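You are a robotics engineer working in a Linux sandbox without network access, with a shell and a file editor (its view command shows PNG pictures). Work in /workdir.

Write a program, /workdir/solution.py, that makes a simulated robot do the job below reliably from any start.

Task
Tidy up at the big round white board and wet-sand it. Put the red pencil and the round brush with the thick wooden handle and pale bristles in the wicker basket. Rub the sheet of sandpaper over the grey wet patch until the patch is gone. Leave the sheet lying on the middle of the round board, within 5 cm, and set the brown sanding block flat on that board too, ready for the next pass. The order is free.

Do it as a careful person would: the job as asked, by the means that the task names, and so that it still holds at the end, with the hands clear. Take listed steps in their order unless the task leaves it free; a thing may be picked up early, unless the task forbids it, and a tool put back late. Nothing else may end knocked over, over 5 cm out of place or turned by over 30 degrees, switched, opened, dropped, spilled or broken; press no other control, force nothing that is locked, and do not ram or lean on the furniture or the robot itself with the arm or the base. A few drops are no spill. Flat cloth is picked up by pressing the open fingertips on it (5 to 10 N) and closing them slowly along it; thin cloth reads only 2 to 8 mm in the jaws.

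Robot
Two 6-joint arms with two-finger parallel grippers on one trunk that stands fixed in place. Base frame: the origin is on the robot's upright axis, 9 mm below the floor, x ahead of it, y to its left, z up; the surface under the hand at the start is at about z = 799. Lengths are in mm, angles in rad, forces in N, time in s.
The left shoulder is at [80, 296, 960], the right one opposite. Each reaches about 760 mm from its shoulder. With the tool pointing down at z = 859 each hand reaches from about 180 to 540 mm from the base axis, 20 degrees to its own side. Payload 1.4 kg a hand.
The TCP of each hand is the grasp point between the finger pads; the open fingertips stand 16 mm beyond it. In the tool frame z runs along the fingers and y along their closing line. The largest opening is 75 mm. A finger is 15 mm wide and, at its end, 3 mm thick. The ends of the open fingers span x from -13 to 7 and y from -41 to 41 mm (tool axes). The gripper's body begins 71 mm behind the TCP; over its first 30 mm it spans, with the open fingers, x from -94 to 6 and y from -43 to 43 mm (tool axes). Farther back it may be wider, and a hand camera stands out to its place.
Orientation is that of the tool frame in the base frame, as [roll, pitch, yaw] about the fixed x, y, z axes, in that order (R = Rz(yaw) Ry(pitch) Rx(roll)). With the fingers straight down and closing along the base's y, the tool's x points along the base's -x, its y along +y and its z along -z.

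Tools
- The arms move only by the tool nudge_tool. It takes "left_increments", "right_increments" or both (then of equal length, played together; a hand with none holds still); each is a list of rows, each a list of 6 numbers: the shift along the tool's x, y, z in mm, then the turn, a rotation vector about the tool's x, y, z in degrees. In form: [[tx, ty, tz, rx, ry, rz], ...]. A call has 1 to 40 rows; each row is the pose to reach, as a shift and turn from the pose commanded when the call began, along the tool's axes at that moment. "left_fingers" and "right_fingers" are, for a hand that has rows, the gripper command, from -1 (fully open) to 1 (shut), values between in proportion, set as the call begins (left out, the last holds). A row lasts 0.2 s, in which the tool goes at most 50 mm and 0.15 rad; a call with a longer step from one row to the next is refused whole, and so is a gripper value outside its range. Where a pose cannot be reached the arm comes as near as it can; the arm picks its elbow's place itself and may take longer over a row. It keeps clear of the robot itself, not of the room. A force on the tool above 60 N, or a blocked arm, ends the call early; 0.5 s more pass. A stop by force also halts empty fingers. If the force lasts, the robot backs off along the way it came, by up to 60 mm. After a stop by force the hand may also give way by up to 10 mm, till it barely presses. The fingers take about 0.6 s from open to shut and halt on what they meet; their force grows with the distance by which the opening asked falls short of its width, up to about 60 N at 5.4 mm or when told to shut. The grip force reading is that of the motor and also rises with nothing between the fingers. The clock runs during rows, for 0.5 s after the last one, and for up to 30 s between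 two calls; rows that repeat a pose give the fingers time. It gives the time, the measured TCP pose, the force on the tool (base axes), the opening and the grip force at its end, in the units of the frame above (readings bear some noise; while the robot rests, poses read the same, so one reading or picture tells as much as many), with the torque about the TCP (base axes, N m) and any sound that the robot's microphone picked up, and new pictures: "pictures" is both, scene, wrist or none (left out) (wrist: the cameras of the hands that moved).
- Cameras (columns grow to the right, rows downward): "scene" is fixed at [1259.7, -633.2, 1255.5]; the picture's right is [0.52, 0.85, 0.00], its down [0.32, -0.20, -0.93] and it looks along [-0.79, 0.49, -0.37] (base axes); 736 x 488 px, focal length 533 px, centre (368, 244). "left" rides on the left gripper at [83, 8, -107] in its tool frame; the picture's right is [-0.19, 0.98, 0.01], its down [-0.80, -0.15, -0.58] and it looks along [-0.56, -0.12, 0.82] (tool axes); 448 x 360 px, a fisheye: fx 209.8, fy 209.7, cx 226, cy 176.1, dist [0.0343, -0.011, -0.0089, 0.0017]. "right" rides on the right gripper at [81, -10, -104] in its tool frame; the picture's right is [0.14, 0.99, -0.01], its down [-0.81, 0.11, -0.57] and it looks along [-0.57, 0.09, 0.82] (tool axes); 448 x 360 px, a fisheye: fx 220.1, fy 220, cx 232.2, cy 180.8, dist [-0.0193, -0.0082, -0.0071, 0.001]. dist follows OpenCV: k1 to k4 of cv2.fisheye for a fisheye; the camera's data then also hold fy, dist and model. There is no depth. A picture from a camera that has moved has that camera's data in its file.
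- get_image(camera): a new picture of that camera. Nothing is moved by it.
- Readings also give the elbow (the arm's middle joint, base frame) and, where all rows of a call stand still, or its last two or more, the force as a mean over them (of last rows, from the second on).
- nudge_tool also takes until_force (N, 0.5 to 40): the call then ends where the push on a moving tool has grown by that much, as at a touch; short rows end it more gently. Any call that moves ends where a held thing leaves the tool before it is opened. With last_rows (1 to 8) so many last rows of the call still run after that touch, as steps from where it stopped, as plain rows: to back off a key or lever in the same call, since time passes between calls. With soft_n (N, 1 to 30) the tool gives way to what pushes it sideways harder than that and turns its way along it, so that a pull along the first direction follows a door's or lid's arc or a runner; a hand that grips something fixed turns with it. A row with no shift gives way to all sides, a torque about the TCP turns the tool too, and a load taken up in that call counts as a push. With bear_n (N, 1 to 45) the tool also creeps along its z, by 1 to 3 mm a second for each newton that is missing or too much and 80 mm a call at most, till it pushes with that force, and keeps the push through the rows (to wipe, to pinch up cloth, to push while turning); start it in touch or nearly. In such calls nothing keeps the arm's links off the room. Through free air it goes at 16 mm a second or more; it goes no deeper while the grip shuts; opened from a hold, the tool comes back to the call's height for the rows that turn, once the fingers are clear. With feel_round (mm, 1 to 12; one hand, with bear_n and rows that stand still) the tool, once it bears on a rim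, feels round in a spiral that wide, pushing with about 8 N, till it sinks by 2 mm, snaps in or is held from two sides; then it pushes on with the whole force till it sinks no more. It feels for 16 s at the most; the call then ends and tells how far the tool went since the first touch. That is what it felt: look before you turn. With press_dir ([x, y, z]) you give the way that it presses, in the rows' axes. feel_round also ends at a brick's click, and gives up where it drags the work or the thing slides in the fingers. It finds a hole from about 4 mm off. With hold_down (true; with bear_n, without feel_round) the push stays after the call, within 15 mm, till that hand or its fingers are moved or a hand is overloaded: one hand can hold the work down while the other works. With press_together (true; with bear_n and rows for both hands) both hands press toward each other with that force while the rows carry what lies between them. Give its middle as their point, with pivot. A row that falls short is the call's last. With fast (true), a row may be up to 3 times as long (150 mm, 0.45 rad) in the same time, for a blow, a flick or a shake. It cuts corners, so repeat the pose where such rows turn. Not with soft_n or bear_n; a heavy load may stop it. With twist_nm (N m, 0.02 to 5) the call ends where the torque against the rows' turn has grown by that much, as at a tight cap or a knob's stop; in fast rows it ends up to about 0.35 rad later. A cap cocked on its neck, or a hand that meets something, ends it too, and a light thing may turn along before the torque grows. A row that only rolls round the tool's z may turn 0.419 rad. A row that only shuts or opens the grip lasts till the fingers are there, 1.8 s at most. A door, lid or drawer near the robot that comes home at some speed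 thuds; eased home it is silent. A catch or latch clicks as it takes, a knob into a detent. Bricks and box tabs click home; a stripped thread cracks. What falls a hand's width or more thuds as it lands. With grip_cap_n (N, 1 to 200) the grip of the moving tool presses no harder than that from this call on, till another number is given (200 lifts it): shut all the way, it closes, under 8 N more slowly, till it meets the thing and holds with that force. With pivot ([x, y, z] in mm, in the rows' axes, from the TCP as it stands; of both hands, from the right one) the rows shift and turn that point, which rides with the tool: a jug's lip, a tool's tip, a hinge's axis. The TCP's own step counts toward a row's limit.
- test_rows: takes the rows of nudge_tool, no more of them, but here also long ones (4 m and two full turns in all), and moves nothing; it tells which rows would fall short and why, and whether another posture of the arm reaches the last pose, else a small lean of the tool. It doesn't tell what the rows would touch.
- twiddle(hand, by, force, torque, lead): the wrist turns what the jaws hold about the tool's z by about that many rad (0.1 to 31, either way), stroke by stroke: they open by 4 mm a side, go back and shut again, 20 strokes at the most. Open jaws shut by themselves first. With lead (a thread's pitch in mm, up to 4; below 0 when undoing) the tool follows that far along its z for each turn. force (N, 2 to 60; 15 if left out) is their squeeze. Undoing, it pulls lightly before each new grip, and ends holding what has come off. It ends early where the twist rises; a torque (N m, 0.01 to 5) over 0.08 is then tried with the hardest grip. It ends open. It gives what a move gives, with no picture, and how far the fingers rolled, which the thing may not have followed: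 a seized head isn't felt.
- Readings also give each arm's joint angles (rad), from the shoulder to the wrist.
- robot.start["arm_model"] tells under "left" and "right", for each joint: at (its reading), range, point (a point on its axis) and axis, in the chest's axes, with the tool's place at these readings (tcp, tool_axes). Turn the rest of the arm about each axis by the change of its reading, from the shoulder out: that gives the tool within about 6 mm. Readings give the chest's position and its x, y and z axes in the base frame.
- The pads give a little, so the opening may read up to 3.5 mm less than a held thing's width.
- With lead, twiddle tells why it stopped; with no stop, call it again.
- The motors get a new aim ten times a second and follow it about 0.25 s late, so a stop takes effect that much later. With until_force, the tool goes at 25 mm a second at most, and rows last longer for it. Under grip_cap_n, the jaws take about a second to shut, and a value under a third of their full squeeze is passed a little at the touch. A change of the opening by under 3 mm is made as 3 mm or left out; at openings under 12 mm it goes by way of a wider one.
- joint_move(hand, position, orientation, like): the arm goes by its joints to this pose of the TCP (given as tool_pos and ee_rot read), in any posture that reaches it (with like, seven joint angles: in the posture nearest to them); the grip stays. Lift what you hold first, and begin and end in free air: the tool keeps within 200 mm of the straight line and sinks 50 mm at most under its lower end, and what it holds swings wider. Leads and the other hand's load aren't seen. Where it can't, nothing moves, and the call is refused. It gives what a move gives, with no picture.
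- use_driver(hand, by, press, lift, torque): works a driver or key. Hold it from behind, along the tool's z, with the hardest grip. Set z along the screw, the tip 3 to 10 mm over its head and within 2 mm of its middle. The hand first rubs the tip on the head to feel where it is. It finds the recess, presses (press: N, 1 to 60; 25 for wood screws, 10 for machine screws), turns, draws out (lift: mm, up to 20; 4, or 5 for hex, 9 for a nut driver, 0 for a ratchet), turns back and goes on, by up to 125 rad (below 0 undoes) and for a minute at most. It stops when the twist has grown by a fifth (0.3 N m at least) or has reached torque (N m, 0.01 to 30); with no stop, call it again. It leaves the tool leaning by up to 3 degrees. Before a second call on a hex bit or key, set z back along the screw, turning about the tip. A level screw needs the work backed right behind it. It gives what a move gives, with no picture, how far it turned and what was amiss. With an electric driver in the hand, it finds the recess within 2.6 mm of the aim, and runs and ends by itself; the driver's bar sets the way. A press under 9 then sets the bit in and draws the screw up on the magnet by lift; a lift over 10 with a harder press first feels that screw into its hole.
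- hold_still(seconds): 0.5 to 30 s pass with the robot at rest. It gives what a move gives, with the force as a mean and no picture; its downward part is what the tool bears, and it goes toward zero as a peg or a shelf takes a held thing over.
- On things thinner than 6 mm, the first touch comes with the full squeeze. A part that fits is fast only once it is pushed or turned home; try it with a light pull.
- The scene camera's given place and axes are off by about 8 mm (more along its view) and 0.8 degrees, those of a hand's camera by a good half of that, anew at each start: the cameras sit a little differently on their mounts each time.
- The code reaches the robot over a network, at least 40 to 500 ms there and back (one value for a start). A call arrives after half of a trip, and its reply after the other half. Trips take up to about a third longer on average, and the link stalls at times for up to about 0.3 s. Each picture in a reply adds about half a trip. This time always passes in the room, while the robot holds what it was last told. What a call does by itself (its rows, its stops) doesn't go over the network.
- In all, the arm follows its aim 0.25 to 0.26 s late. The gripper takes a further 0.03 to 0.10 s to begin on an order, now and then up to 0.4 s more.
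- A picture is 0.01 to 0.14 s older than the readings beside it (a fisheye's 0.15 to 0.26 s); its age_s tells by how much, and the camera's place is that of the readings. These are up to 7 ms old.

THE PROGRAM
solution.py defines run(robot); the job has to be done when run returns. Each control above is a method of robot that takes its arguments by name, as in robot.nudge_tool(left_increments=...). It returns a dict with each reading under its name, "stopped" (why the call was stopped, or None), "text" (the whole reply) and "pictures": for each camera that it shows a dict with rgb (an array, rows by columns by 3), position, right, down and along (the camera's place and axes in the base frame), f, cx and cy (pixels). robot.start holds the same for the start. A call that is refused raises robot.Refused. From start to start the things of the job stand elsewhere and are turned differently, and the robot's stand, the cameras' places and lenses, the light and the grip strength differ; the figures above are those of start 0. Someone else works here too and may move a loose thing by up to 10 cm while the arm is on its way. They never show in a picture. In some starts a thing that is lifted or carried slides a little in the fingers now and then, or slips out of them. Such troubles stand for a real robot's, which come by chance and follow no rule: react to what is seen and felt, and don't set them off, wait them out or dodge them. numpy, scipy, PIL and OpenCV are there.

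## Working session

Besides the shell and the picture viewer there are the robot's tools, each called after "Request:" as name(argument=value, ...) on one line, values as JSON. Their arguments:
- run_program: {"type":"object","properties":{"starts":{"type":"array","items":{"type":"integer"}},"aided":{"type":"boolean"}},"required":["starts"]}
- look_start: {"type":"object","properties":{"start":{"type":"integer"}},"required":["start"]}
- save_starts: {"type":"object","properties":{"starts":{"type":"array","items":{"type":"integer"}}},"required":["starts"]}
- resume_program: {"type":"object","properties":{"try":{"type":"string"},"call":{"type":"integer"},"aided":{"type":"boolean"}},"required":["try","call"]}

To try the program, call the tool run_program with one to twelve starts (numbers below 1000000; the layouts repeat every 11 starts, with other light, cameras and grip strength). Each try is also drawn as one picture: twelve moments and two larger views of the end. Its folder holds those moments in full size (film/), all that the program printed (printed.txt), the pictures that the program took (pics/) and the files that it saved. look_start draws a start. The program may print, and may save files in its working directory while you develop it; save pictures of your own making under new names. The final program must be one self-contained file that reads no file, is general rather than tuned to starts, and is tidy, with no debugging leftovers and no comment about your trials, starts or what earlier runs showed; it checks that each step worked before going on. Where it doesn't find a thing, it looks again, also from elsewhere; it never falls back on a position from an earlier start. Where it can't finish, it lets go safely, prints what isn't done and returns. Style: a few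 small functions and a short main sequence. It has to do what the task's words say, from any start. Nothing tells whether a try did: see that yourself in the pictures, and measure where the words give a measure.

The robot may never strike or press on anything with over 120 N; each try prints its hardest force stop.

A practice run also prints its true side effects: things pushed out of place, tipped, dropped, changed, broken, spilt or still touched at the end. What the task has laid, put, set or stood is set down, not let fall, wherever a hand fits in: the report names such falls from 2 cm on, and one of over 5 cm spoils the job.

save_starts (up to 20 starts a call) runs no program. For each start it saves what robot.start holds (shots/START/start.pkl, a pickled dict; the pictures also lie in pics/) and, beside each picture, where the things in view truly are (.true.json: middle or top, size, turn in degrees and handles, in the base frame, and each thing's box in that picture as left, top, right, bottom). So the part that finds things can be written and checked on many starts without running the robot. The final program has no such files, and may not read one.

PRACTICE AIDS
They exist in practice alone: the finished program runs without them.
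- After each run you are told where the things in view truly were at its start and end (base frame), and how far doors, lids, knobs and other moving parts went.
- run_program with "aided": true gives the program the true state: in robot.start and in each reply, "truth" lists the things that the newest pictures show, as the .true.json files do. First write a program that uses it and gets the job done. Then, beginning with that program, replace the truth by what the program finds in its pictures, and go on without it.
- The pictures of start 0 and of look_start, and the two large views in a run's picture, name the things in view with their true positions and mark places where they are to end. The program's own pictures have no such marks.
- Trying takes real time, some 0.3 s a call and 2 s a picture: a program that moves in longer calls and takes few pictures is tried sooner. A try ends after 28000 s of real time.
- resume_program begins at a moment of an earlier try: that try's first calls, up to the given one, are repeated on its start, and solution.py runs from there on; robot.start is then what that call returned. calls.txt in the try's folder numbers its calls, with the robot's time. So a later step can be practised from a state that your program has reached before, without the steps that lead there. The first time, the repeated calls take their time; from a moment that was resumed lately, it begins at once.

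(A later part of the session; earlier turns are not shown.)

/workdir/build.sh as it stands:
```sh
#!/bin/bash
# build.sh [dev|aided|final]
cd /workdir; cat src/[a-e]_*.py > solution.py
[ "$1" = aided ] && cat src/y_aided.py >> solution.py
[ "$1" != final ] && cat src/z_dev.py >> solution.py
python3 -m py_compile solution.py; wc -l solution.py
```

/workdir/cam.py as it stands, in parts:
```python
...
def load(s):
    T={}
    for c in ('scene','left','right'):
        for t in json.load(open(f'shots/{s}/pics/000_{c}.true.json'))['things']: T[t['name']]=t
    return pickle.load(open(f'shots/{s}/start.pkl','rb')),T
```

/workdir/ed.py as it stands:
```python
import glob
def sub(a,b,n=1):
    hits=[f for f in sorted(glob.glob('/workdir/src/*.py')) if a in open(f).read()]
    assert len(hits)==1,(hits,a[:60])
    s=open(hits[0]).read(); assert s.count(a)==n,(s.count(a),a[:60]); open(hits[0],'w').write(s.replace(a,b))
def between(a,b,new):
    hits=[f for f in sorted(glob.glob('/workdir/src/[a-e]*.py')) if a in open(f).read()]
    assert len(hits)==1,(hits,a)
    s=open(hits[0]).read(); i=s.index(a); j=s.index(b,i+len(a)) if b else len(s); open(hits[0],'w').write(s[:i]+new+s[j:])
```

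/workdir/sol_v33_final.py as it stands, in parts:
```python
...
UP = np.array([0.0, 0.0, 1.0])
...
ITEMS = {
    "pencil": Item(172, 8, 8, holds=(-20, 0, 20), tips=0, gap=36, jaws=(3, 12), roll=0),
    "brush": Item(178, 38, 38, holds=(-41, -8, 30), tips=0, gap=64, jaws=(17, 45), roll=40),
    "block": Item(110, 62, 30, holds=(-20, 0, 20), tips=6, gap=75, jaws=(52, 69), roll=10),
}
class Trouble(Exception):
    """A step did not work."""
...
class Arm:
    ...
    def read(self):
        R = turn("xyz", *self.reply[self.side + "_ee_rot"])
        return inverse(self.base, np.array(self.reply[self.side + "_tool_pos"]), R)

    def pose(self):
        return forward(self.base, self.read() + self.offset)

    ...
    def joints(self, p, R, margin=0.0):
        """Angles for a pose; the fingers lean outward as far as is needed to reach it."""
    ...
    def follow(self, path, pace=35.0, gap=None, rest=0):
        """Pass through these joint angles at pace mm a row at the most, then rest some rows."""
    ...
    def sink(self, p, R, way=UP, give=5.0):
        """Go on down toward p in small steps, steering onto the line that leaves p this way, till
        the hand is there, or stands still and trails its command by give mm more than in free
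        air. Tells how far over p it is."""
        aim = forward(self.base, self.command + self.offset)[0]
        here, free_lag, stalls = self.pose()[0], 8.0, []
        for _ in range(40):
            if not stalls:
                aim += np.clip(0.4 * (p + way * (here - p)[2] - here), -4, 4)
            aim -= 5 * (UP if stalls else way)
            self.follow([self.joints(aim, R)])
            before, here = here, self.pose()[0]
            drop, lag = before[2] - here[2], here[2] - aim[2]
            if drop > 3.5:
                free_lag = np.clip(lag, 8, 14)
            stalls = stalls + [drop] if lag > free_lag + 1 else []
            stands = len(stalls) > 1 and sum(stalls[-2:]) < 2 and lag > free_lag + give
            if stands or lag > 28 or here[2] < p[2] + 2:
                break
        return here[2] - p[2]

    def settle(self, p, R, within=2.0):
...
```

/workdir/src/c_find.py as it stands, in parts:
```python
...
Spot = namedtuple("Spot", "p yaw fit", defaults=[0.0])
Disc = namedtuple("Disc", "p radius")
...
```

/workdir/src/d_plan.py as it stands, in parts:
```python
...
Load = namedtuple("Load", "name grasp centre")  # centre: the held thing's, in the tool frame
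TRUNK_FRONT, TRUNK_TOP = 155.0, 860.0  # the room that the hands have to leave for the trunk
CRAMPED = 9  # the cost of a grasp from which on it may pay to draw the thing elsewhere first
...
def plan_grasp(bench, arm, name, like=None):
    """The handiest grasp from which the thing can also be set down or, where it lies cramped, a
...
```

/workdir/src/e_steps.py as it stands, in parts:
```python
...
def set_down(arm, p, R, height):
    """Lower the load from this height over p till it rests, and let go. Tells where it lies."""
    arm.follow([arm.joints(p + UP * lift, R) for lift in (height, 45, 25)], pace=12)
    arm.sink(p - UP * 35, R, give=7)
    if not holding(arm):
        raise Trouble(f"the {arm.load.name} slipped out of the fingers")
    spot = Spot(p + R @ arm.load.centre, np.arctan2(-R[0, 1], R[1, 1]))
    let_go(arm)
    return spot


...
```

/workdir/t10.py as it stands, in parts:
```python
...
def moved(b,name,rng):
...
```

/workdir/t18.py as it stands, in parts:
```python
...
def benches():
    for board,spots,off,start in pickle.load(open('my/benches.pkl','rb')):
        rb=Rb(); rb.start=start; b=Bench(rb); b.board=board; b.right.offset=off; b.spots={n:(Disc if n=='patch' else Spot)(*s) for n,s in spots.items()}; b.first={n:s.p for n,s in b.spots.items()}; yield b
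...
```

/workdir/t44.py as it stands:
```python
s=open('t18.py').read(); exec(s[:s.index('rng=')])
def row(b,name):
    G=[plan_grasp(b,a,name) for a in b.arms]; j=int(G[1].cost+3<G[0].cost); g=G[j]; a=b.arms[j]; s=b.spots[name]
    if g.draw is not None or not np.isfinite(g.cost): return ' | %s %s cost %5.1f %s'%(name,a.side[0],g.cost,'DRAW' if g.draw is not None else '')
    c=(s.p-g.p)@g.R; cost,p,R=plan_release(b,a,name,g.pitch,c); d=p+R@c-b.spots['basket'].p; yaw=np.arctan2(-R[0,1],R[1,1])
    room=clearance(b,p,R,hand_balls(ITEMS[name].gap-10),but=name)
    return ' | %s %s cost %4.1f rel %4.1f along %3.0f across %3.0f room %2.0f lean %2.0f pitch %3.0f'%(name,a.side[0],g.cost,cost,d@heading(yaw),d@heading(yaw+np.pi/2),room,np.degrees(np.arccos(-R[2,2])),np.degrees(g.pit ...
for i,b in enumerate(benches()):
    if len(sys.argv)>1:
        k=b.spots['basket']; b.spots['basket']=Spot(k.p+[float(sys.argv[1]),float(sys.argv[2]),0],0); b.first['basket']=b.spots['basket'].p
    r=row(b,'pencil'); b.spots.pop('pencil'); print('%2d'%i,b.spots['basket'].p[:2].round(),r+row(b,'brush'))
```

```bash
cd /workdir && python3 t44.py; echo; sed -i 's/^TRUNK_FRONT, TRUNK_TOP = 155.0, 860.0/TRUNK_FRONT, TRUNK_TOP = -155.0, 860.0/' src/d_plan.py && python3 t44.py; sed -i 's/^TRUNK_FRONT, TRUNK_TOP = -155.0, 860.0/TRUNK_FRONT, TRUNK_TOP = 155.0, 860.0/' src/d_plan.py; grep -n TRUNK src/*.py
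```

```text
 0 [385. 162.]  | pencil r cost  2.6 rel  1.5 along  -3 across  15 room 13 lean 14 pitch  10 | brush r cost 11.7 rel  5.2 along -12 across   9 room 12 lean 35 pitch  35
 1 [ 421. -253.]  | pencil r cost  3.0 rel  0.4 along   0 across   0 room 15 lean 10 pitch  10 | brush r cost  0.6 rel  0.1 along  -0 across   0 room 25 lean  5 pitch   5
 2 [409. 174.]  | pencil r cost  3.4 rel  1.9 along   0 across   0 room 12 lean 22 pitch  10 | brush l cost  5.1 rel  0.6 along   0 across   0 room 18 lean 15 pitch  15
 3 [347. 122.]  | pencil r cost  0.0 rel  0.0 along   0 across   0 room 26 lean  0 pitch   0 | brush r cost  2.4 rel  0.1 along   0 across   0 room 26 lean  5 pitch   5
 4 [361. 130.]  | pencil r cost  0.3 rel  0.2 along   0 across   0 room 19 lean 10 pitch   0 | brush r cost  2.6 rel  0.5 along   0 across   0 room 20 lean 14 pitch  10
 5 [424.  75.]  | pencil r cost  0.3 rel  0.2 along   0 across   0 room 19 lean 10 pitch   0 | brush r cost 10.3 rel  3.3 along  -7 across -13 room 15 lean 30 pitch  30
 6 [389. 184.]  | pencil r cost  1.1 rel  1.1 along   0 across   0 room 18 lean 21 pitch   5 | brush r cost  8.0 rel  1.4 along   0 across   0 room 15 lean 18 pitch  15
 7 [334. 152.]  | pencil r cost  0.4 rel  0.3 along   0 across   0 room 28 lean 11 pitch   5 | brush r cost  3.8 rel  0.2 along   0 across   0 room 19 lean 10 pitch  10
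 8 [373. -51.]  | pencil r cost  0.0 rel  0.0 along   0 across   0 room 26 lean  0 pitch   0 | brush r cost  0.2 rel  0.1 along   0 across   0 room 16 lean  0 pitch   0
 9 [412. 216.]  | pencil r cost  6.7 rel  4.4 along  -6 across  29 room 11 lean 22 pitch  10 | brush l cost  2.6 rel  0.0 along   0 across   0 room 19 lean  0 pitch   0
10 [387. 121.]  | pencil r cost  0.3 rel  0.2 along   0 across   0 room 19 lean 10 pitch   0 | brush r cost  4.5 rel  0.2 along   0 across   0 room 19 lean 10 pitch  10

 0 [385. 162.]  | pencil r cost  2.6 rel  1.5 along  -3 across  15 room 13 lean 14 pitch  10 | brush r cost 11.7 rel  5.2 along -12 across   9 room 12 lean 35 pitch  35
 1 [ 421. -253.]  | pencil r cost  3.0 rel  0.4 along   0 across   0 room 15 lean 10 pitch  10 | brush r cost  0.6 rel  0.1 along  -0 across   0 room 25 lean  5 pitch   5
 2 [409. 174.]  | pencil r cost  3.4 rel  1.9 along   0 across   0 room 12 lean 22 pitch  10 | brush l cost  5.1 rel  0.6 along   0 across   0 room 18 lean 15 pitch  15
 3 [347. 122.]  | pencil r cost  0.0 rel  0.0 along   0 across   0 room 26 lean  0 pitch   0 | brush r cost  2.4 rel  0.1 along   0 across   0 room 26 lean  5 pitch   5
 4 [361. 130.]  | pencil r cost  0.3 rel  0.2 along   0 across   0 room 19 lean 10 pitch   0 | brush r cost  2.6 rel  0.5 along   0 across   0 room 20 lean 14 pitch  10
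 5 [424.  75.]  | pencil r cost  0.3 rel  0.2 along   0 across   0 room 19 lean 10 pitch   0 | brush r cost 10.3 rel  3.3 along  -7 across -13 room 15 lean 30 pitch  30
 6 [389. 184.]  | pencil r cost  1.1 rel  1.1 along   0 across   0 room 18 lean 21 pitch   5 | brush r cost  8.0 rel  1.4 along   0 across   0 room 15 lean 18 pitch  15
 7 [334. 152.]  | pencil r cost  0.4 rel  0.3 along   0 across   0 room 28 lean 11 pitch   5 | brush r cost  3.8 rel  0.2 along   0 across   0 room 19 lean 10 pitch  10
 8 [373. -51.]  | pencil r cost  0.0 rel  0.0 along   0 across   0 room 26 lean  0 pitch   0 | brush r cost  0.2 rel  0.1 along   0 across   0 room 16 lean  0 pitch   0
 9 [412. 216.]  | pencil r cost  6.7 rel  4.4 along  -6 across  29 room 11 lean 22 pitch  10 | brush l cost  2.6 rel  0.0 along   0 across   0 room 19 lean  0 pitch   0
10 [387. 121.]  | pencil r cost  0.3 rel  0.2 along   0 across   0 room 19 lean 10 pitch   0 | brush r cost  4.5 rel  0.2 along   0 across   0 room 19 lean 10 pitch  10
src/d_plan.py:7:TRUNK_FRONT, TRUNK_TOP = 155.0, 860.0  # the room that the hands have to leave for the trunk
src/d_plan.py:48:    to_trunk = np.maximum(points[..., 0] - TRUNK_FRONT, points[..., 2] - TRUNK_TOP)
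```

```bash
cd /workdir && cat > t70.py <<'EOF'
s=open('t18.py').read(); exec(s[:s.index('rng=')])
rng=np.random.default_rng(1); n=0; d=0
for li,b in enumerate(benches()):
    S=dict(b.spots)
    for name in ITEMS:
        for i in range(int(sys.argv[1])):
            b.spots=dict(S)
            if name!='pencil': b.spots.pop('pencil')
            if name=='block': b.spots.pop('brush'); b.wet_zone=Disc(b.spots.pop('patch').p-b.board,40); b.spots['sheet']=Spot(b.board,0)
            if i: b.spots[name]=moved(b,name,rng)
            out=[]
            for TRUNK_FRONT in (155.,-500.):
                G=[plan_grasp(b,a,name) for a in b.arms]; j=int(G[1].cost+3<G[0].cost); g=G[j]; out.append((j,round(float(g.cost),1),round(np.degrees(g.pitch)),g.draw is not None))
            n+=1
            if out[0]!=out[1]: d+=1; print(li,name,i,b.spots[name].p[:2].round(),out)
print(n,d)
EOF
time python3 t70.py 8
```

```text
0 block 2 [282.  15.] [(0, 12.2, 25, False), (0, 9.6, 30, False)]
0 block 7 [295.   6.] [(0, 11.1, 25, False), (0, 8.7, 30, False)]
1 block 1 [ 290. -499.] [(0, 1.7, 10, False), (0, 1.5, 15, False)]
1 block 2 [ 278. -394.] [(0, 6.3, 15, False), (0, 5.0, 20, False)]
1 block 7 [ 276. -378.] [(0, 7.7, 20, False), (0, 6.2, 25, False)]
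3 block 1 [204. -43.] [(0, 3.8, 15, False), (0, 1.3, -10, False)]
3 block 3 [185. -37.] [(0, 3.3, 10, False), (0, 0.7, -5, False)]
3 block 6 [277. -40.] [(0, 9.4, 10, True), (0, 6.3, -20, False)]
4 brush 2 [552.  69.] [(0, 12.9, 35, False), (0, 12.8, 35, False)]
4 block 1 [257. -23.] [(0, 9.2, 15, True), (0, 2.9, -15, False)]
4 block 4 [258.  -4.] [(0, 11.6, 15, True), (0, 6.3, -15, False)]
4 block 5 [258. -27.] [(0, 8.9, 10, True), (0, 2.9, -10, False)]
5 block 4 [257. -64.] [(0, 1.1, 0, False), (0, 0.7, -5, False)]
6 block 0 [301. -30.] [(0, 2.0, 10, False), (0, 1.9, 15, False)]
7 block 1 [253.  -1.] [(0, 11.4, 20, True), (0, 7.8, -20, False)]
7 block 5 [268.   4.] [(0, 12.9, 15, True), (0, 12.9, 25, True)]
7 block 7 [318.   6.] [(0, 16.1, 25, True), (0, 15.9, 30, True)]
9 block 4 [330.  49.] [(0, 7.8, 25, False), (0, 7.2, 30, False)]
10 block 1 [268. -62.] [(0, 1.8, 5, False), (0, 1.4, -10, False)]
10 block 2 [240. -59.] [(0, 1.2, 10, False), (0, 0.7, -5, False)]
264 20
real	6m19.684s
user	6m4.906s
sys	0m14.169s
```

```bash
cd /workdir && cat > e2.py <<'EOF'
from ed import *
sub("TRUNK_FRONT, TRUNK_TOP = 155.0, 860.0", "TRUNK_FRONT, TRUNK_TOP = 155.0, 845.0")
sub('''        the hand is there, or stands still and trails its command by give mm more than in free
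        air. Tells how far over p it is."""''', '''        the hand is there, can reach no deeper, or stands still and trails its command by give mm
        more than in free air. Tells how far over p it is."""''')
sub('''            self.follow([self.joints(aim, R)])
            before, here''', '''            try:
                self.follow([self.joints(aim, R)])
            except Trouble:
                break
            before, here''')
sub("        return here[2] - p[2]\n", "        return self.pose()[0][2] - p[2]\n")
sub('''    arm.sink(p - UP * 35, R, give=7)
''', '''    if arm.sink(p - UP * 35, R, give=7) > 75:
        raise Trouble(f"the {arm.load.name} did not get down")
''')
EOF
python3 e2.py; bash build.sh dev; grep -h -B1 "let_go" runs/03[124]_start*/out.txt | grep "set_down/sink" | awk '{print $2,$4,$5,$6,$7}' | head -40; cat runs/033_start2006/printed.txt
```

```text
1232 solution.py
do_chores/carry/deliver/set_down/sink [379.5 183.8 836.6] e
do_chores/carry/deliver/set_down/sink [384.6 144.8 847.3] e
do_chores/carry/deliver/set_down/sink [ 552.9 -463.1 841.8]
do_chores/carry/deliver/set_down/sink [375. -51.1 834.5] e
do_chores/carry/deliver/set_down/sink [382.3 -57.6 836.8] e
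do_chores/carry/deliver/set_down/sink [ 526.1 -421.7 843.5]
do_chores/carry/deliver/set_down/sink [412. 187.4 845.4] e
do_chores/carry/deliver/set_down/sink [429.6 213.1 841.9] e
do_chores/carry/deliver/set_down/sink [ 552. -393.6 846.3]
do_chores/carry/deliver/set_down/sink [392. 122.7 835.5] e
do_chores/carry/deliver/set_down/sink [354.8 135. 827.6] e
do_chores/carry/deliver/set_down/sink [ 456.8 -516.9 828.7]
do_chores/carry/deliver/set_down/sink [385.3 137. 848.5] e
do_chores/carry/deliver/set_down/sink [383. 141.8 845.1] e
do_chores/carry/deliver/set_down/sink [ 548.1 -447.1 854.2]
do_chores/carry/deliver/set_down/sink [ 426.7 -252.6 835.1]
do_chores/carry/deliver/set_down/sink [ 433.3 -243.8 833.6]
do_chores/carry/deliver/set_down/sink [ 313.8 -721.7 843.9]
do_chores/carry/deliver/set_down/sink [409.9 171.4 842.1] e
do_chores/carry/deliver/set_down/sink [423.6 180.1 838.8] e
do_chores/carry/deliver/set_down/sink [ 483. -443.1 839.6]
do_chores/carry/deliver/set_down/sink [348.8 123. 837.9] e
do_chores/carry/deliver/set_down/sink [341.4 138.8 841.7] e
do_chores/carry/deliver/set_down/sink [ 451.6 -520.4 842.
do_chores/carry/deliver/set_down/sink [358.2 126.4 846.8] e
do_chores/carry/deliver/set_down/sink [349.6 139.6 852.7] e
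do_chores/carry/deliver/set_down/sink [ 472.7 -505.6 841.3]
do_chores/carry/deliver/set_down/sink [424.6 78.1 841.6] e
do_chores/carry/deliver/set_down/sink [410.2 53.1 847.4] e
do_chores/carry/deliver/set_down/sink [ 450.5 -530. 851.3]
do_chores/carry/deliver/set_down/sink [382.3 184.5 835.5] e
do_chores/carry/deliver/set_down/sink [384.6 145.7 842.9] e
do_chores/carry/deliver/set_down/sink [ 549.4 -462.8 840.9]
do_chores/carry/deliver/set_down/sink [393.5 122.1 834.8] e
do_chores/carry/deliver/set_down/sink [360.7 109.4 829. ]
do_chores/carry/deliver/set_down/sink [ 350.6 -472.6 835.5]
do_chores/carry/deliver/set_down/sink [329.1 154.5 837. ]
do_chores/carry/deliver/set_down/sink [316.8 157. 860. ]
do_chores/carry/deliver/set_down/sink [ 480.8 -452.7 848.7]
do_chores/carry/deliver/set_down/sink [378.8 -49. 833.1] e
Looking again: the arm fell short
Done: put the pencil in the basket
Done: put the round brush in the basket
Done: sand the wet patch away
Done: leave the sheet on the middle of the board
Done: set the sanding block on the board
```

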